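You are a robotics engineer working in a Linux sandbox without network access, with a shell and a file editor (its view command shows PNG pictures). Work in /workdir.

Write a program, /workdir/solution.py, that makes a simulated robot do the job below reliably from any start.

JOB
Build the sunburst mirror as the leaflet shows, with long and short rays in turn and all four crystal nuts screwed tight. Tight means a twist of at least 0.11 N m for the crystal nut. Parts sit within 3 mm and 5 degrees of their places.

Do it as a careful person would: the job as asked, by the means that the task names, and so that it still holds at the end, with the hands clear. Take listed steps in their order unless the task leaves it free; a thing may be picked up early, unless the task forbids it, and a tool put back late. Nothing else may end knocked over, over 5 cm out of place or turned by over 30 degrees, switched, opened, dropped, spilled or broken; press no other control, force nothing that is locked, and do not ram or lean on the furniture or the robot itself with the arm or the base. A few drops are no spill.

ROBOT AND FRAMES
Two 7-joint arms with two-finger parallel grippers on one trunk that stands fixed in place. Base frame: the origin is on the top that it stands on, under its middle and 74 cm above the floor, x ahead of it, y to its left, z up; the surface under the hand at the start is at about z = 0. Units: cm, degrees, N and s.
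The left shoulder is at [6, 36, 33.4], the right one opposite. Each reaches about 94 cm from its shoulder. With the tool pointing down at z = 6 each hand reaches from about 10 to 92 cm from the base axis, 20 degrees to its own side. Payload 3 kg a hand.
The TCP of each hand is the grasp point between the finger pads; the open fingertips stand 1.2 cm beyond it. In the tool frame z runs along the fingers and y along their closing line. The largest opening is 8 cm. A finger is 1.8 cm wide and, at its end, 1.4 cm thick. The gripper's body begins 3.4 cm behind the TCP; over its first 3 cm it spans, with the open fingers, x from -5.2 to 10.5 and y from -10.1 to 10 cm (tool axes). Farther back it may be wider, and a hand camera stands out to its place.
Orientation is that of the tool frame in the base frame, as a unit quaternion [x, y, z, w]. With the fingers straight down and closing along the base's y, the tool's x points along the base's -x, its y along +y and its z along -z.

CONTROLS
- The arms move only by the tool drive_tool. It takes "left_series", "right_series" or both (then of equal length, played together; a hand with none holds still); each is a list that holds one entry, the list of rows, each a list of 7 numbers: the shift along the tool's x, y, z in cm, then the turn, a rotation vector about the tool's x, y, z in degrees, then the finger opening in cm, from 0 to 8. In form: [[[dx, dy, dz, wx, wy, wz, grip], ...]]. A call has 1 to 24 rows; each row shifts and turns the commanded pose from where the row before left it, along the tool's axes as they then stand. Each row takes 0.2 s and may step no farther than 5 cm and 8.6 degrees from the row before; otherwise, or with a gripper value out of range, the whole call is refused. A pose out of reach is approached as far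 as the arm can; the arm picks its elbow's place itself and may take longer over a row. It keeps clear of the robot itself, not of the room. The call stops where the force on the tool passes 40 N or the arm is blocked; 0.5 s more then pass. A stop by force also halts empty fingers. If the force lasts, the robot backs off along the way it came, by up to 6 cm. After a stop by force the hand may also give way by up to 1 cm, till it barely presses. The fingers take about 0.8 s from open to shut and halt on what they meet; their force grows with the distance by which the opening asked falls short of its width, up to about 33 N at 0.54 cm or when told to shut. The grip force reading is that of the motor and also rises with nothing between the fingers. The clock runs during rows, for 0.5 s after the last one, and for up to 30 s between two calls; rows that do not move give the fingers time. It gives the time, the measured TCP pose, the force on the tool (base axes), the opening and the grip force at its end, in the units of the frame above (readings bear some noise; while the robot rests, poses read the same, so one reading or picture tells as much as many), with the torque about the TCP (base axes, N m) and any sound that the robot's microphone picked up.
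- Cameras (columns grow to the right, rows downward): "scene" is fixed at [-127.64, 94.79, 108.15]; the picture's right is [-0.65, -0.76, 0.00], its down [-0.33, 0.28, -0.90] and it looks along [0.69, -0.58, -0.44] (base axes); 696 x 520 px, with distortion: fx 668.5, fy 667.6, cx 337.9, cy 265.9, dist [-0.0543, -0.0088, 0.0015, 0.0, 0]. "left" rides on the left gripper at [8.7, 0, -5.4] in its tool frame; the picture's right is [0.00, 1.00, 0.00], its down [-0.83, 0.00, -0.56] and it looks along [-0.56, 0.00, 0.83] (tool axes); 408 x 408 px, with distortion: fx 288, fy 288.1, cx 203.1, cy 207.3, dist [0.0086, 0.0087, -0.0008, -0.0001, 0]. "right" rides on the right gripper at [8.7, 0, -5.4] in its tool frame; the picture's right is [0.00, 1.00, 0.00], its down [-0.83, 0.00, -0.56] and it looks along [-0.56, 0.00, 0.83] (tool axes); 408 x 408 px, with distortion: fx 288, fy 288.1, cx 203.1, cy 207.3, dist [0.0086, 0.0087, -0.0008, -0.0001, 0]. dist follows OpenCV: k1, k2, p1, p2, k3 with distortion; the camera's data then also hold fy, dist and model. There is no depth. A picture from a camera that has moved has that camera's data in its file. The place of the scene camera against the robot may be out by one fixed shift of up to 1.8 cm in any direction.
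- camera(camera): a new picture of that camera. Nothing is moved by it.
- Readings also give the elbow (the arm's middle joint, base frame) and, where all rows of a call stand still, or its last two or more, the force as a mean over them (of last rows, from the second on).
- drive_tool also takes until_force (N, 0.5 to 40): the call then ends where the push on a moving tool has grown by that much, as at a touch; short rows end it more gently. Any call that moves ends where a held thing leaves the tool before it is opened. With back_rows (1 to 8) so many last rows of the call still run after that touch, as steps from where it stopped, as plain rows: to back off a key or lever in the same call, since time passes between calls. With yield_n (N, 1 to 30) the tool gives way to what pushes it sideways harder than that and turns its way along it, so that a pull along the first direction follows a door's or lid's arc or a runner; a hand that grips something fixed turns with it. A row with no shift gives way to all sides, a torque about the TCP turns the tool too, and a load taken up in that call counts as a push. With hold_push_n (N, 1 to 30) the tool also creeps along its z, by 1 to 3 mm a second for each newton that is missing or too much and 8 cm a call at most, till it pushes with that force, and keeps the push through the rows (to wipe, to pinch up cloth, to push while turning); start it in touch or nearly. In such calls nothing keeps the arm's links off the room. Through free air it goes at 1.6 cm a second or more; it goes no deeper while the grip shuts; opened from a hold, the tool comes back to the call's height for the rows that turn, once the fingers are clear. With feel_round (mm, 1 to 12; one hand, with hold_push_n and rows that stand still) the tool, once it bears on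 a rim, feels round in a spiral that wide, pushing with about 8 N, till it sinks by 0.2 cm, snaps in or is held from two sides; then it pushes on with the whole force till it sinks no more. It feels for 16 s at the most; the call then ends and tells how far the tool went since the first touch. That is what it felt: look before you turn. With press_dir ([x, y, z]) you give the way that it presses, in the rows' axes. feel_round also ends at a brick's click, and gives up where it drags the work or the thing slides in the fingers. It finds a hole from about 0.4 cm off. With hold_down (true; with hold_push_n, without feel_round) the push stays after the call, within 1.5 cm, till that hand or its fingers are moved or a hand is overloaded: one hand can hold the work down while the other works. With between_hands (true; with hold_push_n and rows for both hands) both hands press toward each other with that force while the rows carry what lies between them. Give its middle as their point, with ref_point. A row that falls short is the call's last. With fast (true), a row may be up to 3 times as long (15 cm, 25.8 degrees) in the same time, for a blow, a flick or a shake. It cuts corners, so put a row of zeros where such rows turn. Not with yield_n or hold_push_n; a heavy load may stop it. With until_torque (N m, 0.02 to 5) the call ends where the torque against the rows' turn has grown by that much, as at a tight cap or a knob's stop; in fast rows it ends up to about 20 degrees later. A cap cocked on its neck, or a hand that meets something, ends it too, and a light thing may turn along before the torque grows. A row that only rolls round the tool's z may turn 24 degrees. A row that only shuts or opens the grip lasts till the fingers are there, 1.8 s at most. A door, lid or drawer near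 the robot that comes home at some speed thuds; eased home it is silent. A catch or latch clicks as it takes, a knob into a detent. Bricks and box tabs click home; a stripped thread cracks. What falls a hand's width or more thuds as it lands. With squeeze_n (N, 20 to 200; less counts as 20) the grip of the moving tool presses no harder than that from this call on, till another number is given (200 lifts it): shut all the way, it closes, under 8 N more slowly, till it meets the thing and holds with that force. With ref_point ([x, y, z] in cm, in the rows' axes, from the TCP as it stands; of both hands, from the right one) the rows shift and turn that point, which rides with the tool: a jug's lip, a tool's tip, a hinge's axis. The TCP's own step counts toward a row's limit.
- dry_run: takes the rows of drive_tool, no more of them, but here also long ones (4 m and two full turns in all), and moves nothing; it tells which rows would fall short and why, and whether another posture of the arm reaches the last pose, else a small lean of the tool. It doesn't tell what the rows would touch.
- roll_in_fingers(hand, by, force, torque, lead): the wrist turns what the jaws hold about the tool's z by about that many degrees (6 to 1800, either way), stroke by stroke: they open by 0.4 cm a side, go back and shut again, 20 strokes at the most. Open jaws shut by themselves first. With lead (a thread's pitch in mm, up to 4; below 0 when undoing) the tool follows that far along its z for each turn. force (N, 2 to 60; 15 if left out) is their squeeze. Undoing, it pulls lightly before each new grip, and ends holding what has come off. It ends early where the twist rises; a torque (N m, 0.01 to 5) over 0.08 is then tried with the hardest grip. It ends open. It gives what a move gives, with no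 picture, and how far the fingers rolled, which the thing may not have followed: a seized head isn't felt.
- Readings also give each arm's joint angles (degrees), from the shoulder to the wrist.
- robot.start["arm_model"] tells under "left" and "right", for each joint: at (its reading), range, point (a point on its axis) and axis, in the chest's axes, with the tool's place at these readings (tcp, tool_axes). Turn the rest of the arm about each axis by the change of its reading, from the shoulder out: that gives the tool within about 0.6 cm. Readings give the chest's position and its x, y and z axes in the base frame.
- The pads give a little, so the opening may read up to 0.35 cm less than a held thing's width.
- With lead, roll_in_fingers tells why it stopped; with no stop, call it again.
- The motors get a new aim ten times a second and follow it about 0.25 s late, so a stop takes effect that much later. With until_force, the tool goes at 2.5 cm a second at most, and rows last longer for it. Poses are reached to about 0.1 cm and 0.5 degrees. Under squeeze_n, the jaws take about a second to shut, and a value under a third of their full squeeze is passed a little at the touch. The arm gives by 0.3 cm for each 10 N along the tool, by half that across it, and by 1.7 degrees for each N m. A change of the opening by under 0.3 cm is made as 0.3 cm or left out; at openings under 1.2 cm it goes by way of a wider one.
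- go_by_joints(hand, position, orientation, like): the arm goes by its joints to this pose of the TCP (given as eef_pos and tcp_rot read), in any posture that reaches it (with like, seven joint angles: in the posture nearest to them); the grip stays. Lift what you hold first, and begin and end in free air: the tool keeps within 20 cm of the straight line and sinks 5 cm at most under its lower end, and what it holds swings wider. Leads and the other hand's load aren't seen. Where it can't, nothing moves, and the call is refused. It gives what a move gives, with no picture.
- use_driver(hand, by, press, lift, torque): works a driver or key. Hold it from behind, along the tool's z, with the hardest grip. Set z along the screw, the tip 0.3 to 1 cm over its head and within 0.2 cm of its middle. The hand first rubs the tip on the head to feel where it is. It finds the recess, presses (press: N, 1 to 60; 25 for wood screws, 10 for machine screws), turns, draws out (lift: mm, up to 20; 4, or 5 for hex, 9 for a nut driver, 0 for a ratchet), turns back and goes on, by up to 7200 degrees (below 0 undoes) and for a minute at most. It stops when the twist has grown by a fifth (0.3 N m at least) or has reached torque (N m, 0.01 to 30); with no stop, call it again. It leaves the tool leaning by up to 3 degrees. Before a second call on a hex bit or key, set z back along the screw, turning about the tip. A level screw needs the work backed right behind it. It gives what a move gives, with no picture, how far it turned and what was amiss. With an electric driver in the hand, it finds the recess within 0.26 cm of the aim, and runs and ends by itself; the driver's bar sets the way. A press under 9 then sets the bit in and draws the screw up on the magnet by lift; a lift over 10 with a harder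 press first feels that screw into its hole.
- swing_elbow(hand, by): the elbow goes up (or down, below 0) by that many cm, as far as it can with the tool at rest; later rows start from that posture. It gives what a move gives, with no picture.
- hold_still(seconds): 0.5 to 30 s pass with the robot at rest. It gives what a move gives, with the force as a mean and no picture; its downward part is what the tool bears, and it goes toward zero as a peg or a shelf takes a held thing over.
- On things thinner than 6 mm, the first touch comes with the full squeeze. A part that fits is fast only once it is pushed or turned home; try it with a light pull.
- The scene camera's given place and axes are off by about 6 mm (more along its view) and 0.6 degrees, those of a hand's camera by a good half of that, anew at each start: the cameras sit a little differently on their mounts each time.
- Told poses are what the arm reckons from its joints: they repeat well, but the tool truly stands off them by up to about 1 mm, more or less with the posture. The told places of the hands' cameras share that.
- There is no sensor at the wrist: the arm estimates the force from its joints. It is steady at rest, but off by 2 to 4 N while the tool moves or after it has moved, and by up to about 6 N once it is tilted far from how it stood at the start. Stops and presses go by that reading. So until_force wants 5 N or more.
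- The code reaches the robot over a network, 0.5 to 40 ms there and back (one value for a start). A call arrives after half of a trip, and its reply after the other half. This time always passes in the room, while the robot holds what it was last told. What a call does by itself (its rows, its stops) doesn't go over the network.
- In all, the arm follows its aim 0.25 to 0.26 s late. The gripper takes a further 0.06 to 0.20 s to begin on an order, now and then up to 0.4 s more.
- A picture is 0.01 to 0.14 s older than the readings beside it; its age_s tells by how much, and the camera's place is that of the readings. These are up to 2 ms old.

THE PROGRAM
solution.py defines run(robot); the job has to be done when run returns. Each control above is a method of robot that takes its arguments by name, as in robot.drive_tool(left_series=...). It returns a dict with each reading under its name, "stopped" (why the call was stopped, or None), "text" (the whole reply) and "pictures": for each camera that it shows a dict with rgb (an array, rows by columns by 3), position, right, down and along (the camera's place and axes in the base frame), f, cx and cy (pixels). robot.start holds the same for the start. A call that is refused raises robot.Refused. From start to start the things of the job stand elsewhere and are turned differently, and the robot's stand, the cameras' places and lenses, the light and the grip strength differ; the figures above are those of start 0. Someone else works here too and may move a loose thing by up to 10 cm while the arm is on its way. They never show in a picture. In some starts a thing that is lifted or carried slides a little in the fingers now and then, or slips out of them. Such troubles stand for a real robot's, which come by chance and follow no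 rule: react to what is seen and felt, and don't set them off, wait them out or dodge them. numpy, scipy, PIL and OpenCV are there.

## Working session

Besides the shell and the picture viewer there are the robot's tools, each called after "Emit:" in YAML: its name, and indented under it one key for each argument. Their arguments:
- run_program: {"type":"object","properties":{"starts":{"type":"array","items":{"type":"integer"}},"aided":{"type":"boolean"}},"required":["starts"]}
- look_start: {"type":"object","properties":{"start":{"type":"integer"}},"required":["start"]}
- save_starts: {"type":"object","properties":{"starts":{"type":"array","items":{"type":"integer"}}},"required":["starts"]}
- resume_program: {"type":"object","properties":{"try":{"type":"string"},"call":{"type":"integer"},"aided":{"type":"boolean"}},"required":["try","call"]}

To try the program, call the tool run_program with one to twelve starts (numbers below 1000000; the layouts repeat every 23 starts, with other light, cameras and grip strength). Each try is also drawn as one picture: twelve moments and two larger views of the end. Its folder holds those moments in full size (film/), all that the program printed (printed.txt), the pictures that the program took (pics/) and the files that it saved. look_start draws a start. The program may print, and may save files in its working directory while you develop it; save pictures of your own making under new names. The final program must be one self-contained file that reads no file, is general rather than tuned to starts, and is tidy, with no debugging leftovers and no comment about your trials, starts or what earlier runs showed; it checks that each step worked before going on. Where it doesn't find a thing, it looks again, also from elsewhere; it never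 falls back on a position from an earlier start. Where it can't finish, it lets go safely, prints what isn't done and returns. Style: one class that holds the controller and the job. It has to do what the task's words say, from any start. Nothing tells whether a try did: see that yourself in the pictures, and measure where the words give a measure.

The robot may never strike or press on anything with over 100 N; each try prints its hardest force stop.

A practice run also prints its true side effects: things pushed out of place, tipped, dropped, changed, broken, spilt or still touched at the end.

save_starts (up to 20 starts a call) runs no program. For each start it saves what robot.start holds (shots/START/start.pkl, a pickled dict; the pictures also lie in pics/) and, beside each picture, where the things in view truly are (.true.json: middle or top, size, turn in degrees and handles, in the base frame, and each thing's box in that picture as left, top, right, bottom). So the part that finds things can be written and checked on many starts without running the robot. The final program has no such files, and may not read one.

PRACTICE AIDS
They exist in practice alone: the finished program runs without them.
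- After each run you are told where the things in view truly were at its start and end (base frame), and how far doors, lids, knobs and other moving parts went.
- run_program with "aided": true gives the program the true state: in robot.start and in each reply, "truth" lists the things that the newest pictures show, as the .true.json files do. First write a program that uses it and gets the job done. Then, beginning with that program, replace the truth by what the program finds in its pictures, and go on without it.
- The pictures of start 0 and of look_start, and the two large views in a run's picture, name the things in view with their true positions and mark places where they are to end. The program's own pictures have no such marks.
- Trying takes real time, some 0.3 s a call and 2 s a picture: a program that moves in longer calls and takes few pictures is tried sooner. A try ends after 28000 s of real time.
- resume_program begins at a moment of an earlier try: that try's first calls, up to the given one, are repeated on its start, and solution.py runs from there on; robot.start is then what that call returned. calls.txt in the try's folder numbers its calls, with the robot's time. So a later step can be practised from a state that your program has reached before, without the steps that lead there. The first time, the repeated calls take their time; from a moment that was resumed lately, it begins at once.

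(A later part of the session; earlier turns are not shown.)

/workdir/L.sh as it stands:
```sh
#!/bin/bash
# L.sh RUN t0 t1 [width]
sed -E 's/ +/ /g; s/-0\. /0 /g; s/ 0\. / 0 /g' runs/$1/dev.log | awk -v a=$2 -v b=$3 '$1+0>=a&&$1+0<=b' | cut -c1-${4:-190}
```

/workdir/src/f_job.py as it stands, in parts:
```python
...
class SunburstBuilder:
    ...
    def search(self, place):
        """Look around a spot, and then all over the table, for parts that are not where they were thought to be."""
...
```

Emit:
run_program:
  starts: [100,102,103,105,106,111,108,114,115,116,120,121]

```text
start 100: the program ran to its end; ended at 947 s after 762 calls; force stops 4, the hardest at 40 N; side effects: none; picture: runs/026_start100/film.png
truly, at the start (base frame, cm): backing disc middle [30.5, -28.9, 1.7], turned -108.0 degrees; short silver ray middle [15.3, -8.5, 0.6], turned 100.0 degrees; long gold ray middle [26.4, -6.0, 0.6], turned 92.0 degrees; short silver ray middle [32.1, -7.5, 0.6], turned 86.0 degrees; long gold ray middle [36.2, -6.1, 0.6], turned 92.0 degrees; short silver ray middle [43.7, -7.5, 0.6], turned 68.0 degrees; long gold ray middle [15.3, -57.6, 0.6], turned -120.0 degrees; short silver ray middle [23.1, -58.9, 0.6], turned -76.0 degrees; long gold ray middle [28.2, -57.9, 0.6], turned -81.0 degrees; short silver ray middle [32.2, -56.9, 0.6], turned -90.0 degrees; long gold ray middle [35.3, -57.8, 0.6], turned -89.0 degrees; short silver ray middle [42.9, -47.6, 0.6], turned -119.0 degrees; gold-rimmed mirror middle [41.4, -74.7, 0.8], turned -119.0 degrees; copper bezel middle [32.4, 11.5, 0.8], turned -73.0 degrees; crystal nut middle [9.9, -66.4, 1.6], turned -113.0 degrees; crystal nut middle [17.9, -76.4, 1.6], turned -76.0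 degrees
truly, at the end (base frame, cm): backing disc middle [30.5, -28.9, 1.7], turned -108.0 degrees; short silver ray middle [15.3, -8.5, 0.6], turned 100.0 degrees; long gold ray middle [26.4, -6.0, 0.6], turned 92.0 degrees; short silver ray middle [34.6, -10.8, 0.6], turned -5.0 degrees; long gold ray middle [40.3, 2.3, 0.6], turned 25.0 degrees; short silver ray middle [43.7, -7.5, 0.6], turned 68.0 degrees; long gold ray middle [15.3, -57.6, 0.6], turned -120.0 degrees; short silver ray middle [23.1, -58.9, 0.6], turned -76.0 degrees; long gold ray middle [28.2, -57.9, 0.6], turned -81.0 degrees; short silver ray middle [32.2, -56.9, 0.6], turned -90.0 degrees; long gold ray middle [35.3, -57.8, 0.6], turned -89.0 degrees; short silver ray middle [42.9, -47.6, 0.6], turned -119.0 degrees; gold-rimmed mirror middle [41.4, -74.7, 0.8], turned -119.0 degrees; copper bezel middle [32.4, 11.5, 0.8], turned -73.0 degrees; crystal nut middle [9.9, -66.4, 1.6], turned -113.0 degrees; crystal nut middle [17.9, -76.4, 1.6], turned -76.0 degrees
MODE drag
t 946.7 fitted 0 cpu 47

start 102: the program ran to its end; ended at 881 s after 742 calls; force stops 6, the hardest at 47 N; side effects: none; picture: runs/026_start102/film.png
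truly, at the start (base frame, cm): backing disc middle [29.6, -43.0, 1.7], turned -68.0 degrees; long gold ray middle [18.6, -14.6, 0.6], turned 93.0 degrees; long gold ray middle [28.1, -17.6, 0.6], turned 99.0 degrees; short silver ray middle [32.8, -17.5, 0.6], turned 87.0 degrees; long gold ray middle [37.4, -20.7, 0.6], turned 90.0 degrees; short silver ray middle [42.6, -23.7, 0.6], turned 81.0 degrees; long gold ray middle [8.8, -60.0, 0.6], turned -60.0 degrees; short silver ray middle [26.6, -63.2, 0.6], turned -112.0 degrees; long gold ray middle [16.3, -69.8, 0.6], turned -80.0 degrees; short silver ray middle [31.7, -65.8, 0.6], turned -94.0 degrees; long gold ray middle [36.6, -64.1, 0.6], turned -97.0 degrees; short silver ray middle [42.3, -66.5, 0.6], turned -76.0 degrees; gold-rimmed mirror middle [40.0, -85.7, 0.8], turned -95.0 degrees; copper bezel middle [35.5, 1.4, 0.8], turned -113.0 degrees; crystal nut middle [10.8, -70.4, 1.6], turned -75.0 degrees; crystal nut middle [10.1, -82.9, 1.6], turned -109.0 degrees
truly, at the end (base frame, cm): backing disc middle [29.6, -43.0, 1.7], turned -68.0 degrees; long gold ray middle [18.6, -14.6, 0.6], turned 93.0 degrees; long gold ray middle [28.1, -17.6, 0.6], turned 99.0 degrees; short silver ray middle [37.2, -11.5, 0.6], turned 61.0 degrees; long gold ray middle [43.0, -13.5, 0.6], turned 57.0 degrees; short silver ray middle [37.4, -27.5, 0.6], turned 85.0 degrees; long gold ray middle [8.8, -60.0, 0.6], turned -60.0 degrees; short silver ray middle [26.6, -63.2, 0.6], turned -112.0 degrees; long gold ray middle [16.3, -69.8, 0.6], turned -80.0 degrees; short silver ray middle [31.7, -65.8, 0.6], turned -94.0 degrees; long gold ray middle [36.6, -64.1, 0.6], turned -97.0 degrees; short silver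 ray middle [42.3, -66.5, 0.6], turned -76.0 degrees; gold-rimmed mirror middle [40.0, -85.7, 0.8], turned -95.0 degrees; copper bezel middle [35.5, 1.4, 0.8], turned -113.0 degrees; crystal nut middle [10.8, -70.4, 1.6], turned -75.0 degrees; crystal nut middle [10.1, -82.9, 1.6], turned -109.0 degrees
MODE drag
t 881.0 fitted 0 cpu 42

start 103: the program ran to its end; ended at 940 s after 759 calls; force stops 3, the hardest at 40 N; side effects: none; picture: runs/026_start103/film.png
truly, at the start (base frame, cm): backing disc middle [27.7, -45.3, 1.7], turned -112.0 degrees; short silver ray middle [21.8, -17.9, 0.6], turned 89.0 degrees; long gold ray middle [28.6, -21.4, 0.6], turned 92.0 degrees; short silver ray middle [32.7, -19.1, 0.6], turned 95.0 degrees; long gold ray middle [36.9, -21.3, 0.6], turned 85.0 degrees; short silver ray middle [41.2, -21.1, 0.6], turned 88.0 degrees; long gold ray middle [9.0, -64.6, 0.6], turned -70.0 degrees; short silver ray middle [16.8, -65.5, 0.6], turned -75.0 degrees; long gold ray middle [26.8, -68.1, 0.6], turned -87.0 degrees; short silver ray middle [36.0, -66.0, 0.6], turned -105.0 degrees; long gold ray middle [44.9, -69.3, 0.6], turned -96.0 degrees; short silver ray middle [40.4, -65.7, 0.6], turned -87.0 degrees; gold-rimmed mirror middle [48.2, -83.6, 0.8], turned -103.0 degrees; copper bezel middle [28.6, 0.0, 0.8], turned -51.0 degrees; crystal nut middle [29.6, -80.3, 1.6], turned -58.0 degrees; crystal nut middle [6.9, -79.9, 1.6], turned -62.0 degrees
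truly, at the end (base frame, cm): backing disc middle [27.7, -45.3, 1.7], turned -112.0 degrees; short silver ray middle [21.8, -17.9, 0.6], turned 89.0 degrees; long gold ray middle [28.6, -21.4, 0.6], turned 92.0 degrees; short silver ray middle [32.7, -19.1, 0.6], turned 95.0 degrees; long gold ray middle [36.9, -21.3, 0.6], turned 85.0 degrees; short silver ray middle [41.2, -21.1, 0.6], turned 88.0 degrees; long gold ray middle [9.0, -64.6, 0.6], turned -70.0 degrees; short silver ray middle [14.1, -57.1, 0.6], turned -76.0 degrees; long gold ray middle [24.7, -71.2, 0.6], turned -35.0 degrees; short silver ray middle [36.0, -66.0, 0.6], turned -105.0 degrees; long gold ray middle [44.9, -69.3, 0.6], turned -96.0 degrees; short silver ray middle [56.0, -63.6, 0.6], turned -35.0 degrees; gold-rimmed mirror middle [48.2, -83.6, 0.8], turned -103.0 degrees; copper bezel middle [28.6, 0.0, 0.8], turned -51.0 degrees; crystal nut middle [29.6, -80.3, 1.6], turned -58.0 degrees; crystal nut middle [6.9, -79.9, 1.6], turned -62.0 degrees
MODE drag
t 940.1 fitted 0 cpu 44

start 105: the program ran to its end; ended at 908 s after 755 calls; force stops 8, the hardest at 50 N; side effects: none; picture: runs/026_start105/film.png
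truly, at the start (base frame, cm): backing disc middle [30.9, -32.1, 1.7], turned -102.0 degrees; long gold ray middle [18.1, -6.8, 0.6], turned 71.0 degrees; long gold ray middle [26.8, -7.2, 0.6], turned 94.0 degrees; long gold ray middle [47.4, -11.8, 0.6], turned 98.0 degrees; long gold ray middle [9.9, -56.2, 0.6], turned -69.0 degrees; short silver ray middle [22.7, -57.5, 0.6], turned -90.0 degrees; long gold ray middle [17.2, -54.3, 0.6], turned -108.0 degrees; short silver ray middle [32.5, -54.1, 0.6], turned -94.0 degrees; long gold ray middle [36.7, -57.6, 0.6], turned -92.0 degrees; short silver ray middle [41.9, -51.0, 0.6], turned -97.0 degrees; gold-rimmed mirror middle [35.3, -72.6, 0.8], turned -74.0 degrees; copper bezel middle [37.9, 11.9, 0.8], turned -125.0 degrees; crystal nut middle [27.1, -60.7, 1.6], turned -79.0 degrees; crystal nut middle [21.3, -73.5, 1.6], turned -104.0 degrees; crystal nut middle [16.6, -72.4, 1.6], turned -101.0 degrees; crystal nut middle [15.4, -65.1, 1.6], turned -80.0 degrees
truly, at the end (base frame, cm): backing disc middle [30.9, -32.1, 1.7], turned -102.0 degrees; long gold ray middle [18.1, -6.8, 0.6], turned 71.0 degrees; long gold ray middle [24.4, -8.0, 0.6], turned 54.0 degrees; short silver ray middle [32.3, 0.1, 0.6], turned 51.0 degrees; long gold ray middle [47.4, -11.8, 0.6], turned 98.0 degrees; short silver ray middle [38.1, -11.5, 0.6], turned 76.0 degrees; long gold ray middle [9.9, -56.2, 0.6], turned -69.0 degrees; short silver ray middle [22.7, -57.5, 0.6], turned -90.0 degrees; long gold ray middle [17.2, -54.3, 0.6], turned -108.0 degrees; short silver ray middle [32.5, -54.1, 0.6], turned -94.0 degrees; long gold ray middle [36.7, -57.6, 0.6], turned -92.0 degrees; short silver ray middle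 [41.9, -51.0, 0.6], turned -97.0 degrees; gold-rimmed mirror middle [35.3, -72.6, 0.8], turned -74.0 degrees; copper bezel middle [37.9, 11.9, 0.8], turned -125.0 degrees; crystal nut middle [27.1, -60.7, 1.6], turned -79.0 degrees; crystal nut middle [21.3, -73.5, 1.6], turned -104.0 degrees
MODE drag
t 907.9 fitted 0 cpu 42

start 106: the program ran to its end; ended at 1240 s after 927 calls; force stops 0; side effects: none; picture: runs/026_start106/film.png
truly, at the start (base frame, cm): backing disc middle [28.0, -36.4, 1.7], turned -123.0 degrees; long gold ray middle [8.9, -10.6, 0.6], turned 88.0 degrees; long gold ray middle [15.5, -8.6, 0.6], turned 120.0 degrees; long gold ray middle [49.3, -13.2, 0.6], turned 116.0 degrees; short silver ray middle [38.6, -11.5, 0.6], turned 89.0 degrees; long gold ray middle [15.1, -61.2, 0.6], turned -71.0 degrees; short silver ray middle [21.8, -58.4, 0.6], turned -76.0 degrees; long gold ray middle [27.7, -58.0, 0.6], turned -89.0 degrees; short silver ray middle [32.7, -57.4, 0.6], turned -88.0 degrees; long gold ray middle [36.8, -60.7, 0.6], turned -95.0 degrees; short silver ray middle [42.8, -61.5, 0.6], turned -103.0 degrees; gold-rimmed mirror middle [37.7, -77.8, 0.8], turned -120.0 degrees; copper bezel middle [28.3, 13.7, 0.8], turned -60.0 degrees; crystal nut middle [13.2, -71.9, 1.6], turned -106.0 degrees; crystal nut middle [20.3, -72.0, 1.6], turned -108.0 degrees; crystal nut middle [26.5, -68.7, 1.6], turned -92.0 degrees
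truly, at the end (base frame, cm): backing disc middle [28.0, -36.4, 1.7], turned -123.0 degrees; long gold ray middle [8.9, -10.6, 0.6], turned 88.0 degrees; short silver ray middle [20.5, -4.4, 0.6], turned 80.0 degrees; long gold ray middle [15.7, -8.8, 0.6], turned 120.0 degrees; short silver ray middle [33.6, -7.1, 0.6], turned 80.0 degrees; long gold ray middle [49.7, -13.2, 0.6], turned 111.0 degrees; short silver ray middle [38.8, -11.5, 0.6], turned 94.0 degrees; long gold ray middle [15.1, -61.2, 0.6], turned -71.0 degrees; short silver ray middle [21.1, -58.5, 0.6], turned -92.0 degrees; long gold ray middle [27.4, -58.1, 0.6], turned -88.0 degrees; short silver ray middle [33.3, -57.4, 0.6], turned -93.0 degrees; long gold ray middle [36.8, -60.7, 0.6], turned -95.0 degrees; short silver ray middle [42.8, -61.5, 0.6], turned -103.0 degrees; gold-rimmed mirror middle [37.7, -77.8, 0.8], turned -120.0 degrees; copper bezel middle [28.3, 13.7, 0.8], turned -60.0 degrees; crystal nut middle [13.2, -71.9, 1.6], turned -106.0 degrees
MODE table
t 1239.6 fitted 0 cpu 245

start 111: the program ran to its end; ended at 1288 s after 1472 calls; force stops 0; side effects: none; picture: runs/026_start111/film.png
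truly, at the start (base frame, cm): backing disc middle [29.0, -29.0, 1.7], turned -100.0 degrees; long gold ray middle [10.0, -15.1, 0.6], turned 62.0 degrees; short silver ray middle [22.1, -10.1, 0.6], turned 116.0 degrees; long gold ray middle [28.6, -6.8, 0.6], turned 86.0 degrees; short silver ray middle [32.2, -9.1, 0.6], turned 90.0 degrees; long gold ray middle [36.9, -7.3, 0.6], turned 83.0 degrees; short silver ray middle [42.2, -6.2, 0.6], turned 110.0 degrees; long gold ray middle [12.7, -52.2, 0.6], turned -96.0 degrees; short silver ray middle [23.6, -58.6, 0.6], turned -95.0 degrees; long gold ray middle [19.1, -51.4, 0.6], turned -85.0 degrees; short silver ray middle [31.3, -62.0, 0.6], turned -102.0 degrees; long gold ray middle [27.1, -53.6, 0.6], turned -91.0 degrees; short silver ray middle [37.7, -50.3, 0.6], turned -59.0 degrees; gold-rimmed mirror middle [41.6, -73.7, 0.8], turned -84.0 degrees; copper bezel middle [33.3, 12.0, 0.8], turned -123.0 degrees; crystal nut middle [12.1, -64.6, 1.6], turned -72.0 degrees
truly, at the end (base frame, cm): backing disc middle [29.0, -29.0, 1.7], turned -100.0 degrees; long gold ray middle [10.0, -15.1, 0.6], turned 62.0 degrees; short silver ray middle [22.1, -10.1, 0.6], turned 116.0 degrees; long gold ray middle [28.6, -6.9, 0.6], turned 86.0 degrees; short silver ray middle [32.2, -9.1, 0.6], turned 90.0 degrees; long gold ray middle [36.9, -7.3, 0.6], turned 83.0 degrees; short silver ray middle [42.2, -6.2, 0.6], turned 110.0 degrees; long gold ray middle [27.1, -53.6, 0.6], turned -91.0 degrees; short silver ray middle [32.1, -45.6, 0.6], turned -60.0 degrees; gold-rimmed mirror middle [41.6, -73.7, 0.8], turned -84.0 degrees; copper bezel middle [33.3, 12.0, 0.8], turned -123.0 degrees; crystal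 nut middle [23.6, -2.9, 1.0], turned -28.0 degrees; crystal nut middle [43.7, 3.0, 1.6], turned 179.0 degrees; sunburst leaflet middle [58.7, -33.4, 13.3], turned -82.0 degrees
MODE table
t 1287.7 fitted 0 cpu 200

start 108: the program ran to its end; ended at 1247 s after 911 calls; force stops 1, the hardest at 45 N; side effects: none; picture: runs/026_start108/film.png
truly, at the start (base frame, cm): backing disc middle [31.3, 19.6, 1.7], turned -78.0 degrees; long gold ray middle [12.3, 47.5, 0.6], turned 117.0 degrees; short silver ray middle [20.2, 48.7, 0.6], turned 112.0 degrees; long gold ray middle [28.0, 47.3, 0.6], turned 83.0 degrees; short silver ray middle [35.0, 38.5, 0.6], turned 94.0 degrees; long gold ray middle [36.5, 50.7, 0.6], turned 94.0 degrees; short silver ray middle [41.7, 50.9, 0.6], turned 102.0 degrees; long gold ray middle [18.6, -0.2, 0.6], turned -85.0 degrees; short silver ray middle [23.8, -2.4, 0.6], turned -89.0 degrees; long gold ray middle [27.4, -3.7, 0.6], turned -86.0 degrees; short silver ray middle [31.4, -6.0, 0.6], turned -86.0 degrees; long gold ray middle [37.5, -6.6, 0.6], turned -92.0 degrees; short silver ray middle [43.9, -5.8, 0.6], turned -88.0 degrees; gold-rimmed mirror middle [39.8, -20.9, 0.8], turned -94.0 degrees; crystal nut middle [15.7, -9.8, 1.6], turned -89.0 degrees; crystal nut middle [11.8, -21.5, 1.6], turned -119.0 degrees
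truly, at the end (base frame, cm): backing disc middle [31.3, 19.6, 1.7], turned -78.0 degrees; long gold ray middle [12.3, 47.5, 0.6], turned 117.0 degrees; short silver ray middle [20.2, 48.7, 0.6], turned 112.0 degrees; long gold ray middle [28.0, 47.3, 0.6], turned 83.0 degrees; short silver ray middle [35.0, 38.5, 0.6], turned 94.0 degrees; long gold ray middle [36.5, 50.7, 0.6], turned 94.0 degrees; short silver ray middle [41.7, 50.9, 0.6], turned 102.0 degrees; long gold ray middle [18.6, -0.2, 0.6], turned -85.0 degrees; short silver ray middle [23.8, -2.4, 0.6], turned -89.0 degrees; long gold ray middle [27.1, -3.7, 0.6], turned -89.0 degrees; short silver ray middle [24.1, -13.9, 0.6], turned -70.0 degrees; long gold ray middle [37.5, -6.6, 0.6], turned -92.0 degrees; short silver ray middle [43.9, -5.8, 0.6], turned -88.0 degrees; gold-rimmed mirror middle [39.8, -20.9, 0.8], turned -94.0 degrees; crystal nut middle [35.0, 65.2, 1.0], turned -127.0 degrees; crystal nut middle [11.8, -21.5, 1.6], turned -119.0 degrees
MODE table
t 1247.4 fitted 0 cpu 253

start 114: the program ran to its end; ended at 1881 s after 1384 calls; force stops 0; side effects: none; picture: runs/026_start114/film.png
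truly, at the start (base frame, cm): backing disc middle [30.3, -30.4, 1.7], turned -64.0 degrees; long gold ray middle [7.9, -15.0, 0.6], turned 82.0 degrees; short silver ray middle [15.8, -8.0, 0.6], turned 91.0 degrees; long gold ray middle [27.2, -8.6, 0.6], turned 88.0 degrees; short silver ray middle [31.3, -8.3, 0.6], turned 91.0 degrees; long gold ray middle [36.3, -7.4, 0.6], turned 89.0 degrees; short silver ray middle [39.8, -9.1, 0.6], turned 87.0 degrees; long gold ray middle [15.7, -60.2, 0.6], turned -93.0 degrees; short silver ray middle [22.7, -52.1, 0.6], turned -92.0 degrees; long gold ray middle [27.3, -58.8, 0.6], turned -99.0 degrees; short silver ray middle [32.2, -56.2, 0.6], turned -87.0 degrees; long gold ray middle [36.4, -58.9, 0.6], turned -82.0 degrees; short silver ray middle [41.8, -56.3, 0.6], turned -92.0 degrees; gold-rimmed mirror middle [46.1, -73.2, 0.8], turned -104.0 degrees; copper bezel middle [20.5, 9.4, 0.8], turned -69.0 degrees; crystal nut middle [20.1, -65.5, 1.6], turned -114.0 degrees
truly, at the end (base frame, cm): backing disc middle [47.3, 3.4, 1.7], turned -41.0 degrees; long gold ray middle [40.8, -4.3, 1.2], turned -131.0 degrees; short silver ray middle [41.0, 9.1, 1.2], turned 136.0 degrees; long gold ray middle [53.9, 11.0, 1.2], turned 49.0 degrees; short silver ray middle [55.4, 6.3, 1.2], turned 20.0 degrees; long gold ray middle [57.2, 1.5, 1.2], turned -11.0 degrees; short silver ray middle [48.9, 11.8, 1.2], turned 79.0 degrees; long gold ray middle [37.4, 5.3, 1.2], turned 169.0 degrees; short silver ray middle [39.2, 0.6, 1.2], turned -161.0 degrees; long gold ray middle [50.6, -6.1, 1.2], turned -71.0 degrees; short silver ray middle [53.8, -2.2, 1.2], turned -41.0 degrees; long gold ray middle [44.0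, 12.9, 1.2], turned 109.0 degrees; short silver ray middle [45.6, -5.0, 1.2], turned -101.0 degrees; gold-rimmed mirror middle [47.3, 3.5, 2.7], turned -55.0 degrees; copper bezel middle [47.3, 3.5, 3.0], turned -130.0 degrees; crystal nut middle [24.6, 1.5, 1.0], turned 170.0 degrees
MODE over
t 1881.5 fitted 14 cpu 285

start 115: the program ran to its end; ended at 1697 s after 1258 calls; force stops 0; side effects: none; picture: runs/026_start115/film.png
truly, at the start (base frame, cm): backing disc middle [28.7, -44.5, 1.7], turned -92.0 degrees; short silver ray middle [33.3, -22.8, 0.6], turned 91.0 degrees; long gold ray middle [37.6, -18.9, 0.6], turned 88.0 degrees; short silver ray middle [43.0, -30.3, 0.6], turned 97.0 degrees; long gold ray middle [15.0, -58.8, 0.6], turned -95.0 degrees; short silver ray middle [20.9, -62.8, 0.6], turned -85.0 degrees; long gold ray middle [26.7, -65.4, 0.6], turned -93.0 degrees; short silver ray middle [30.4, -62.4, 0.6], turned -86.0 degrees; long gold ray middle [36.4, -68.5, 0.6], turned -97.0 degrees; short silver ray middle [41.5, -66.5, 0.6], turned -84.0 degrees; gold-rimmed mirror middle [36.7, -85.5, 0.8], turned -112.0 degrees; copper bezel middle [27.0, 0.4, 0.8], turned -57.0 degrees; crystal nut middle [28.8, -74.8, 1.6], turned -54.0 degrees; crystal nut middle [15.4, -75.3, 1.6], turned -112.0 degrees; crystal nut middle [16.0, -70.5, 1.6], turned -83.0 degrees; crystal nut middle [22.0, -83.3, 1.6], turned -79.0 degrees
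truly, at the end (base frame, cm): backing disc middle [29.3, -1.1, 1.7], turned -106.0 degrees; long gold ray middle [39.1, -3.8, 1.2], turned -15.0 degrees; short silver ray middle [23.5, 5.1, 1.2], turned 134.0 degrees; long gold ray middle [27.0, 8.7, 1.2], turned 104.0 degrees; short silver ray middle [31.7, 7.2, 1.2], turned 75.0 degrees; long gold ray middle [36.7, 5.9, 1.2], turned 43.0 degrees; short silver ray middle [26.9, -9.2, 1.2], turned -106.0 degrees; long gold ray middle [19.7, 1.7, 1.2], turned 164.0 degrees; short silver ray middle [21.0, -3.1, 1.2], turned -166.0 degrees; long gold ray middle [22.0, -8.0, 1.2], turned -136.0 degrees; short silver ray middle [37.7, 0.8, 1.2], turned 11.0 degrees; long gold ray middle [31.7, -10.8, 1.2], turned -77.0 degrees; short silver ray middle [35.1, -7.4, 1.2], turned -49.0 degrees; gold-rimmed mirror middle [29.3, -1.1, 2.7], turned -10.0 degrees; copper bezel middle [29.4, -1.0, 3.0], turned -16.0 degrees; crystal nut middle [28.8, -74.8, 1.6], turned -54.0 degrees
MODE over
t 1697.0 fitted 14 cpu 209

start 116: the program ran to its end; ended at 1757 s after 1291 calls; force stops 1, the hardest at 40 N; side effects: none; picture: runs/026_start116/film.png
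truly, at the start (base frame, cm): backing disc middle [25.9, -29.7, 1.7], turned -63.0 degrees; long gold ray middle [15.1, -6.4, 0.6], turned 68.0 degrees; short silver ray middle [21.9, -4.8, 0.6], turned 90.0 degrees; long gold ray middle [27.8, -8.6, 0.6], turned 92.0 degrees; short silver ray middle [31.6, -8.2, 0.6], turned 91.0 degrees; long gold ray middle [36.6, -7.0, 0.6], turned 99.0 degrees; short silver ray middle [41.6, -9.5, 0.6], turned 89.0 degrees; long gold ray middle [12.9, -59.6, 0.6], turned -94.0 degrees; short silver ray middle [23.3, -51.6, 0.6], turned -92.0 degrees; long gold ray middle [28.1, -60.5, 0.6], turned -99.0 degrees; short silver ray middle [32.6, -53.7, 0.6], turned -90.0 degrees; long gold ray middle [36.3, -61.5, 0.6], turned -95.0 degrees; short silver ray middle [41.8, -58.9, 0.6], turned -83.0 degrees; gold-rimmed mirror middle [46.6, -73.9, 0.8], turned -80.0 degrees; copper bezel middle [30.5, 13.7, 0.8], turned -113.0 degrees; crystal nut middle [19.0, -60.0, 1.6], turned -122.0 degrees
truly, at the end (base frame, cm): backing disc middle [43.2, 5.0, 1.7], turned -51.0 degrees; long gold ray middle [33.7, 8.6, 1.2], turned 160.0 degrees; short silver ray middle [37.8, 11.6, 1.2], turned 129.0 degrees; long gold ray middle [51.1, 11.2, 1.2], turned 38.0 degrees; short silver ray middle [46.3, 12.9, 1.2], turned 68.0 degrees; long gold ray middle [55.2, -1.9, 1.0], turned -36.0 degrees; short silver ray middle [51.6, 6.3, 1.2], turned 10.0 degrees; long gold ray middle [35.3, -1.3, 1.2], turned -141.0 degrees; short silver ray middle [34.7, 3.7, 1.2], turned -171.0 degrees; long gold ray middle [44.6, -5.0, 1.2], turned -81.0 degrees; short silver ray middle [48.5, -1.8, 1.2], turned -51.0 degrees; long gold ray middle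 [41.6, 14.9, 1.2], turned 99.0 degrees; short silver ray middle [40.0, -3.0, 1.2], turned -112.0 degrees; gold-rimmed mirror middle [43.0, 5.0, 2.7], turned -42.0 degrees; copper bezel middle [43.0, 4.9, 3.0], turned -142.0 degrees; crystal nut middle [26.8, -80.4, 1.6], turned -91.0 degrees
MODE over
t 1756.9 fitted 14 cpu 246

start 120: the program ran to its end; ended at 1656 s after 1241 calls; force stops 0; side effects: none; picture: runs/026_start120/film.png
truly, at the start (base frame, cm): backing disc middle [30.1, -30.3, 1.7], turned -84.0 degrees; long gold ray middle [10.5, -17.4, 0.6], turned 75.0 degrees; short silver ray middle [22.1, -10.1, 0.6], turned 65.0 degrees; long gold ray middle [28.8, -8.0, 0.6], turned 87.0 degrees; short silver ray middle [35.8, -8.1, 0.6], turned 96.0 degrees; long gold ray middle [47.1, -11.9, 0.6], turned 67.0 degrees; short silver ray middle [41.5, -5.7, 0.6], turned 91.0 degrees; long gold ray middle [15.4, -55.9, 0.6], turned -59.0 degrees; short silver ray middle [22.4, -60.5, 0.6], turned -99.0 degrees; long gold ray middle [26.5, -51.9, 0.6], turned -90.0 degrees; short silver ray middle [31.2, -54.2, 0.6], turned -97.0 degrees; long gold ray middle [37.3, -57.8, 0.6], turned -91.0 degrees; short silver ray middle [43.2, -50.4, 0.6], turned -93.0 degrees; gold-rimmed mirror middle [36.5, -72.4, 0.8], turned -98.0 degrees; copper bezel middle [23.5, 9.0, 0.8], turned -97.0 degrees; crystal nut middle [6.8, -65.1, 1.6], turned -128.0 degrees
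truly, at the end (base frame, cm): backing disc middle [45.8, -6.1, 1.7], turned -46.0 degrees; long gold ray middle [38.6, -13.0, 1.2], turned -136.0 degrees; short silver ray middle [51.8, -12.3, 1.2], turned -46.0 degrees; long gold ray middle [53.0, 1.0, 1.2], turned 45.0 degrees; short silver ray middle [48.2, 2.1, 1.2], turned 75.0 degrees; long gold ray middle [55.5, -8.9, 1.2], turned -16.0 degrees; short silver ray middle [54.1, -4.0, 1.2], turned 14.0 degrees; long gold ray middle [36.2, -3.2, 1.2], turned 164.0 degrees; short silver ray middle [37.5, -8.0, 1.2], turned -166.0 degrees; long gold ray middle [43.6, 3.8, 1.2], turned 101.0 degrees; short silver ray middle [39.9, 0.2, 1.2], turned 134.0 degrees; long gold ray middle [48.2, -15.8, 1.2], turned -76.0 degrees; short silver ray middle [43.5, -14.3, 1.2], turned -106.0 degrees; gold-rimmed mirror middle [45.8, -6.0, 2.7], turned -25.0 degrees; copper bezel middle [45.7, -5.9, 3.0], turned -136.0 degrees; crystal nut middle [6.8, -65.1, 1.6], turned -128.0 degrees
MODE over
t 1656.1 fitted 14 cpu 205

start 121: the program ran to its end; ended at 1714 s after 1282 calls; force stops 0; side effects: none; picture: runs/026_start121/film.png
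truly, at the start (base frame, cm): backing disc middle [25.2, -33.5, 1.7], turned -76.0 degrees; long gold ray middle [15.5, -9.1, 0.6], turned 127.0 degrees; short silver ray middle [23.1, -12.2, 0.6], turned 86.0 degrees; long gold ray middle [27.7, -11.6, 0.6], turned 88.0 degrees; short silver ray middle [32.0, -10.6, 0.6], turned 93.0 degrees; long gold ray middle [37.0, -11.1, 0.6], turned 97.0 degrees; short silver ray middle [42.3, -4.7, 0.6], turned 103.0 degrees; long gold ray middle [7.8, -54.3, 0.6], turned -71.0 degrees; short silver ray middle [27.6, -57.1, 0.6], turned -71.0 degrees; long gold ray middle [16.2, -57.7, 0.6], turned -80.0 degrees; short silver ray middle [32.2, -56.9, 0.6], turned -90.0 degrees; long gold ray middle [35.9, -54.7, 0.6], turned -84.0 degrees; short silver ray middle [40.1, -52.7, 0.6], turned -98.0 degrees; gold-rimmed mirror middle [35.4, -74.4, 0.8], turned -97.0 degrees; copper bezel middle [41.8, 10.9, 0.8], turned -96.0 degrees; crystal nut middle [8.4, -70.4, 1.6], turned -63.0 degrees
truly, at the end (base frame, cm): backing disc middle [41.3, 4.9, 1.7], turned -36.0 degrees; long gold ray middle [31.4, 6.0, 1.2], turned 174.0 degrees; short silver ray middle [34.4, 9.9, 1.2], turned 145.0 degrees; long gold ray middle [37.2, 14.1, 1.2], turned 114.0 degrees; short silver ray middle [42.3, 13.4, 1.2], turned 84.0 degrees; long gold ray middle [47.2, 13.2, 1.2], turned 54.0 degrees; short silver ray middle [49.1, 8.4, 1.2], turned 24.0 degrees; long gold ray middle [35.4, -3.2, 1.2], turned -125.0 degrees; short silver ray middle [33.6, 1.4, 1.2], turned -156.0 degrees; long gold ray middle [51.3, 3.9, 1.2], turned -6.0 degrees; short silver ray middle [48.3, 0.0, 1.2], turned -36.0 degrees; long gold ray middle [45.4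, -4.3, 1.2], turned -67.0 degrees; short silver ray middle [40.5, -3.6, 1.2], turned -96.0 degrees; gold-rimmed mirror middle [41.4, 5.0, 2.7], turned -19.0 degrees; copper bezel middle [41.3, 5.1, 3.0], turned -126.0 degrees; crystal nut middle [8.4, -70.4, 1.6], turned -63.0 degrees
MODE over
t 1714.3 fitted 14 cpu 230
```

```bash
cd /workdir; python - <<'EOF'
import re,glob,collections,numpy as np
R=collections.defaultdict(list)
for f in glob.glob('runs/026_*/dev.log'):
    for l in open(f):
        m=re.search(r'DRAG var (\d) pitch (-?\d+) dir (-?\d+) z (\S+) f0 (\S+) f1 (\S+) went (\S+) got (\S+) turn (\S+) ev ?(.*)',l)
        if m: R[int(m[1])].append((int(m[2]),int(m[3]),*map(float,m.groups()[3:9]),m[10].strip()))
for v in sorted(R):
    r=R[v];a=np.array([x[:8] for x in r])
    print(v,len(r),'z %.2f f0 %.1f f1 %.1f/%.0f'%(a[:,2].mean(),a[:,3].mean(),a[:,4].mean(),a[:,4].max()),'got>3:',(a[:,6]>3).sum(),[(x[0],x[1],x[8]) for x in r if x[8]], 'poor',[(x[0],x[1],x[6]) for x in r if x[6]<=3 and not x[8]])
EOF
for s in 106 111 108 114 115 116 120 121; do echo == $s; grep -hE "FOUND|RECOV|FAILED|Trace|dismiss|draw_out|PARK|passed its" runs/026_start$s/dev.log | sed -E 's/ +/ /g' | awk '/FOUND/{printf "\n%s %s %s", $1,$3,($3=="lying"?$9:$8)} /dismiss/{printf " d"} /draw_out/{printf " DRAG"} /PARK/{printf " p"} /RECOV/{printf " OK %s",$4} /FAILED|Trace/{printf " %s",$0} /passed its/{printf " F40"}' | sed -n '2,$p' | tr '\n' '|'; echo; done
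```

```text
0 32 z 0.42 f0 7.9 f1 11.9/16 got>3: 31 [(32, 110, 'L40'), (10, -52, 'L40'), (10, -58, 'L40,P50'), (22, -56, 'Du'), (22, 78, 'D40'), (-10, -179, 'L40'), (10, 43, 'L40'), (10, 33, 'L47'), (10, -47, 'L45'), (32, -92, 'Du')] poor []
1 55 z 0.42 f0 4.2 f1 7.5/12 got>3: 53 [(32, 130, 'L40'), (10, 18, 'L46,P40,D40'), (10, 57, 'L40,P40')] poor []
2 24 z 0.42 f0 3.9 f1 7.7/11 got>3: 24 [(32, -158, 'Du'), (22, -118, 'Du'), (-10, 56, 'Du'), (10, -78, 'L44')] poor []
3 48 z 0.42 f0 3.5 f1 5.0/11 got>3: 45 [(22, -36, 'P40'), (10, -23, 'L40'), (-10, 25, 'P40')] poor [(22, 42, 3.0)]
4 24 z 0.42 f0 3.7 f1 7.9/13 got>3: 23 [(0, -152, 'P40')] poor []
5 24 z 0.42 f0 6.8 f1 11.5/17 got>3: 23 [(22, -5, 'Du'), (0, -73, 'P40'), (0, -135, 'Du'), (22, -81, 'Du')] poor []
== 106
115.3 lying (-21.23,-24.91,0.05 p p OK 81|195.2 lying (-16.72,-14.32,0.03 p p OK 66|280.2 lying (26.93,20.60,-0.05 d d d d d d d d d d d d d d  689.0 FAILED too many|720.2 lying (23.19,32.48,0.18 DRAG p p OK 107|823.8 nut (-21.92,-4.64,-0.00 d p OK 70|907.2 nut (21.20,21.97,-0.00 d p p OK 122|1019.0 lying (18.28,31.36,0.15 p p OK 82|1112.7 lying (-33.29,-28.92,0.05 p p OK 88|1189.8 lying (-32.95,-4.77,0.15 p OK 60
== 111
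122.2 lying (-15.77,-18.48,-0.03 p p OK 95|213.6 lying (4.74,-7.28,0.51 p p p p p p p p p p p p  414.0 FAILED too many d  443.4 FAILED the backing disc was lost from sight|473.5 nut (-41.96,-9.26,-0.01 OK 28|516.8 lying (23.71,16.30,-0.07 p p OK 85|607.4 lying (-29.94,-24.73,0.01 p p OK 102|694.2 lying (-26.65,-22.82,-0.01 p p OK 83|788.5 lying (31.88,18.50,-0.12 p p OK 79|858.9 lying (31.91,9.06,-0.12 p p OK 80|940.8 nut (-39.76,1.59,-0.01 d p p OK 99|1055.2 lying (28.97,5.28,-0.02 p p OK 118|1156.0 lying (39.47,-19.35,-0.05 p OK 58|1215.8 lying (34.01,-9.59,-0.10 p p OK 85
== 108
132.3 lying (-7.34,-25.98,0.04 p p OK 86|223.4 nut (6.25,60.65,0.00 d d p p OK 120|341.2 nut (6.64,9.71,-0.01 d p p OK 90|420.0 nut (29.63,45.50,0.01 d p p OK 108|537.1 lying (16.48,14.27,-0.01 p p OK 96|624.2 nut (10.89,47.64,-0.00 d d d d d d 1100.2 FAILED a nut was not found|1146.4 nut (10.81,47.69,0.00 d d d p F40 p OK 116
== 114
901.9 nut (10.43,11.10,0.02 d p p OK 104|998.0 nut (2.33,-1.57,2.40 p OK 47|1040.8 nut (8.51,29.25,0.03 d d DRAG DRAG DRAG DRAG p p OK 168|1214.8 lying (1.87,0.29,1.81 d p p OK 92|1306.4 lying (0.41,14.08,-0.03 p p OK 90|1388.6 nut (13.71,11.90,0.03 d d d d d 1522.6 FAILED a lying nut lies where it can't be reached|1559.8 nut (20.90,-1.89,0.03 d p d d d d d d d d DRAG d d d 1874.8 FAILED too many
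== 115
903.9 lying (-9.39,-7.39,-0.00 DRAG d d p p OK 136|1028.5 lying (0.63,4.68,3.47 d d p p OK 110|1139.8 lying (-13.44,5.94,-0.05 p p OK 79|1217.5 lying (-9.39,10.83,-0.04 p p OK 79|1297.2 lying (1.64,-0.07,2.31 p p OK 74|1369.7 lying (1.09,0.35,2.29 p p OK 66|1432.9 nut (-4.09,21.38,0.01 d p OK 74|1514.9 lying (17.71,-9.53,0.01 p p OK 74|1585.2 lying (-18.45,-2.60,-0.03 p p OK 70|1661.4 nut (-4.47,3.07,2.74 p OK 52
== 116
750.9 nut (17.73,-7.45,-0.00 d p p OK 111|853.3 nut (-4.52,17.23,0.04 d p p OK 84|941.6 lying (6.11,0.42,3.54 p p OK 82|1023.4 nut (-3.90,-4.43,2.78 p OK 46|1071.5 lying (7.97,-11.50,0.13 p p OK 89|1160.4 lying (9.50,-1.76,0.04 DRAG F40 DRAG p p OK 146|1382.6 lying (8.68,1.67,0.24 d d d d d DRAG d d DRAG d p d p OK 339|1645.8 lying (4.91,17.53,0.14 d p p OK 124
== 120
781.6 lying (4.09,3.79,2.51 p p OK 79|854.5 lying (16.85,-4.43,-0.04 p p OK 76|931.0 lying (0.75,-0.40,2.21 p p OK 90|1020.0 lying (2.42,4.22,3.28 p d d p OK 108|1122.6 nut (-12.01,6.95,0.04 d p p OK 92|1218.6 lying (-1.27,-1.19,2.00 d p p OK 94|1314.5 nut (2.37,5.14,2.63 p OK 47|1351.3 nut (5.59,14.33,0.03 d p d d p OK 126|1485.6 lying (9.67,3.32,0.82 DRAG DRAG DRAG d p p OK 181
== 121
934.2 nut (-4.78,18.46,0.01 d p p OK 102|1027.7 lying (-0.37,-2.70,2.38 d p d d p OK 133|1154.5 nut (-1.28,-22.97,0.01 d d d d d d d d d d d d DRAG d d d 1709.8 FAILED too many
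```

```bash
cd /workdir && F='grep -E "pick |close_on|dismiss|draw_out|take_strays|FOUND|PARK|DROP|FAILED|recognise|stopped|find_disc"'; echo 106; ./L.sh 026_start106 265 420 125 | grep -v " fit \|<pick\|<recog" | eval $F | head -24; echo 111;  ./L.sh 026_start111 200 262 125 | grep -v " fit \|<pick\|<recog" | eval $F | head -16; echo 108; ./L.sh 026_start108 610 760 125 | grep -v " fit \|<pick\|<recog" | eval $F | head -20;  echo 121; ./L.sh 026_start121 1140 1300 125 | grep -v " fit \|<pick\|<recog" | eval $F | head -24
```

```text
106
 280.2 take_strays [v36 v37 v38] (12.21,-1.18,1.83 y140.5 t30.5)
 280.2 FOUND lying nut (25.80,-2.57,-0.05 y78.9 t0.2) disc (26.93,20.60,-0.05 y22.6 t0.2)
 280.2 pick lying nut(25.80,-2.57,-0.05 y78.9 t0.2)
 290.1 recognise lying nut(25.80,-2.57,-0.05 y78.9 t0.2)
 290.1 dismiss lying nut(25.80,-2.57,-0.05 y78.9 t0.2)
 301.5 take_strays [v40 v41 v42] (25.80,-2.57,-0.05 y78.9 t0.2)
 301.5 pick lying nut(20.91,-0.74,-0.21 y69.6 t0.2)
 309.9 recognise lying nut(20.91,-0.74,-0.21 y69.6 t0.2)
 309.9 close_on lying nut(20.96,-0.77,-0.31 y69.1 t0.4) (0.00,0.00,1.66 y0.0 t50.0)
 316.3 <close_on False cpu0
 317.5 dismiss lying nut(20.96,-0.77,-0.31 y69.1 t0.4)
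 329.5 take_strays [v44 v45 v46] (20.96,-0.77,-0.31 y69.1 t0.4)
 329.5 pick lying nut(38.41,-7.96,-0.04 y99.6 t0.3)
 339.3 recognise lying nut(38.41,-7.96,-0.04 y99.6 t0.3)
 339.3 dismiss lying nut(38.41,-7.96,-0.04 y99.6 t0.3)
 351.4 take_strays [v48 v49 v50] (38.41,-7.96,-0.04 y99.6 t0.3)
 351.4 pick lying nut(34.23,-3.54,-0.20 y67.3 t0.2)
 359.2 recognise lying nut(34.23,-3.54,-0.20 y67.3 t0.2)
 359.2 close_on lying nut(34.26,-3.59,-0.22 y66.1 t0.1) (0.00,0.00,1.66 y0.0 t50.0)
 365.0 <close_on False cpu0
 366.1 dismiss lying nut(34.26,-3.59,-0.22 y66.1 t0.1)
 377.2 take_strays [v52 v53 v54] (34.26,-3.59,-0.22 y66.1 t0.1)
 377.2 pick lying nut(33.11,-6.95,0.20 y-119.2 t0.1)
 384.7 recognise lying nut(33.11,-6.95,0.20 y-119.2 t0.1)
111
 201.2 .126 drive 24 (34.66,-22.72,5.07 y29.6 t35.7) w0.00 F [-0.4, -0.1, -0.7] T 0.01 q [ 19 26 146 -6 0] stopped in row 22 
 201.2 DROP (33.01,-23.19,2.70 y96.7 t35.7)
 213.6 take_strays [v29 v30 v31] (33.04,-23.20,2.70 y96.6 t35.7)
 213.6 FOUND lying nut (37.03,-25.63,0.51 y52.0 t1.5) disc (4.74,-7.28,0.51 y-27.8 t1.5)
 213.6 pick lying nut(37.03,-25.63,0.51 y52.0 t1.5)
 221.5 recognise lying nut(37.03,-25.63,0.51 y52.0 t1.5)
 221.5 close_on lying nut(37.11,-25.45,0.50 y52.5 t1.6) (0.00,0.00,1.56 y0.0 t12.0)
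 227.7 PARK lying nut (-0.26,0.00,-1.55 y0.0 t12.0) w1.98
 237.6 pick lying nut(23.90,-2.41,0.00 y37.0 t0.0)
 239.9 recognise lying nut(23.90,-2.41,0.00 y37.0 t0.0)
 239.9 close_on lying nut(23.69,-2.47,0.03 y36.6 t0.1) (0.00,0.00,1.40 y0.0 t0.0)
 245.8 PARK lying nut (-0.03,0.00,-1.38 y0.0 t0.0) w1.98
 253.5 pick lying nut(23.82,-2.48,0.00 y62.0 t0.0)
 256.8 recognise lying nut(23.82,-2.48,0.00 y62.0 t0.0)
 256.8 close_on lying nut(23.82,-2.47,0.00 y62.4 t0.1) (0.00,0.00,1.40 y0.0 t0.0)
108
 610.3 recognise nut(46.33,58.80,0.00 y2.5 t0.0)
 610.3 close_on nut(45.79,58.98,0.00 y-0.3 t0.0) (0.00,0.00,2.90 y22.5 t0.0)
 618.9 DROP (31.25,63.94,2.05 y47.6 t38.3)
 624.2 FOUND nut (31.87,68.44,0.00 y13.6 t0.0) disc (10.89,47.64,-0.00 y1.3 t0.0)
 624.2 pick nut(31.87,68.44,0.00 y13.6 t0.0)
 628.5 recognise nut(31.87,68.44,0.00 y13.6 t0.0)
 628.5 dismiss nut(31.87,68.44,0.00 y13.6 t0.0)
 641.8 pick nut(31.87,68.56,0.00 y-0.0 t0.0)
 647.0 recognise nut(31.87,68.56,0.00 y-0.0 t0.0)
 647.0 dismiss nut(31.87,68.56,0.00 y-0.0 t0.0)
 660.1 take_strays [v80 v81 v82] (31.87,68.56,0.00 y-0.0 t0.0)
 660.1 pick lying nut(40.92,54.57,-0.09 y111.9 t0.4)
 671.0 recognise lying nut(40.92,54.57,-0.09 y111.9 t0.4)
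 671.0 dismiss lying nut(40.92,54.57,-0.09 y111.9 t0.4)
 685.8 take_strays [v84 v85 v86] (40.92,54.57,-0.09 y111.9 t0.4)
 685.8 pick lying nut(42.75,47.60,0.39 y-60.9 t0.3)
 696.2 recognise lying nut(42.75,47.60,0.39 y-60.9 t0.3)
 696.2 dismiss lying nut(42.75,47.60,0.39 y-60.9 t0.3)
 710.4 take_strays [v88 v89 v90] (42.75,47.60,0.39 y-60.9 t0.3)
 710.4 find_disc
121
1145.7 DROP (50.42,3.18,5.24 y87.2 t18.3)
1154.5 FOUND nut (59.25,-9.50,0.00 y7.5 t0.0) disc (-1.28,-22.97,0.01 y-46.7 t0.0)
1154.5 pick nut(59.25,-9.50,0.00 y7.5 t0.0)
1156.9 dismiss nut(59.25,-9.50,0.00 y7.5 t0.0)
1164.7 pick nut(59.31,-9.68,0.00 y6.6 t0.0)
1166.9 dismiss nut(59.31,-9.68,0.00 y6.6 t0.0)
1169.5 take_strays [v172] (59.31,-9.68,0.00 y6.6 t0.0)
1169.5 pick lying nut(51.28,-2.25,0.03 y-27.5 t0.1)
1174.0 recognise lying nut(51.28,-2.25,0.03 y-27.5 t0.1)
1174.0 dismiss lying nut(51.28,-2.25,0.03 y-27.5 t0.1)
1185.9 take_strays [v174 v175 v176] (51.28,-2.25,0.03 y-27.5 t0.1)
1185.9 pick lying nut(59.35,-9.56,-0.06 y-110.3 t0.0)
1202.2 recognise lying nut(59.35,-9.56,-0.06 y-110.3 t0.0)
1202.2 dismiss lying nut(59.35,-9.56,-0.06 y-110.3 t0.0)
1217.0 take_strays [v178] (59.35,-9.56,-0.06 y-110.3 t0.0)
1217.0 pick lying nut(50.58,5.08,4.24 y86.1 t0.3)
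1222.4 recognise lying nut(50.58,5.08,4.24 y86.1 t0.3)
1222.4 dismiss lying nut(50.58,5.08,4.24 y86.1 t0.3)
1233.6 take_strays [v180 v181 v182] (50.58,5.08,4.24 y86.1 t0.3)
1233.6 pick lying nut(51.14,-1.82,-0.28 y-18.7 t0.3)
1240.7 recognise lying nut(51.14,-1.82,-0.28 y-18.7 t0.3)
1240.7 dismiss lying nut(51.14,-1.82,-0.28 y-18.7 t0.3)
1252.9 take_strays [v184 v185 v186] (51.14,-1.82,-0.28 y-18.7 t0.3)
1252.9 find_disc
```

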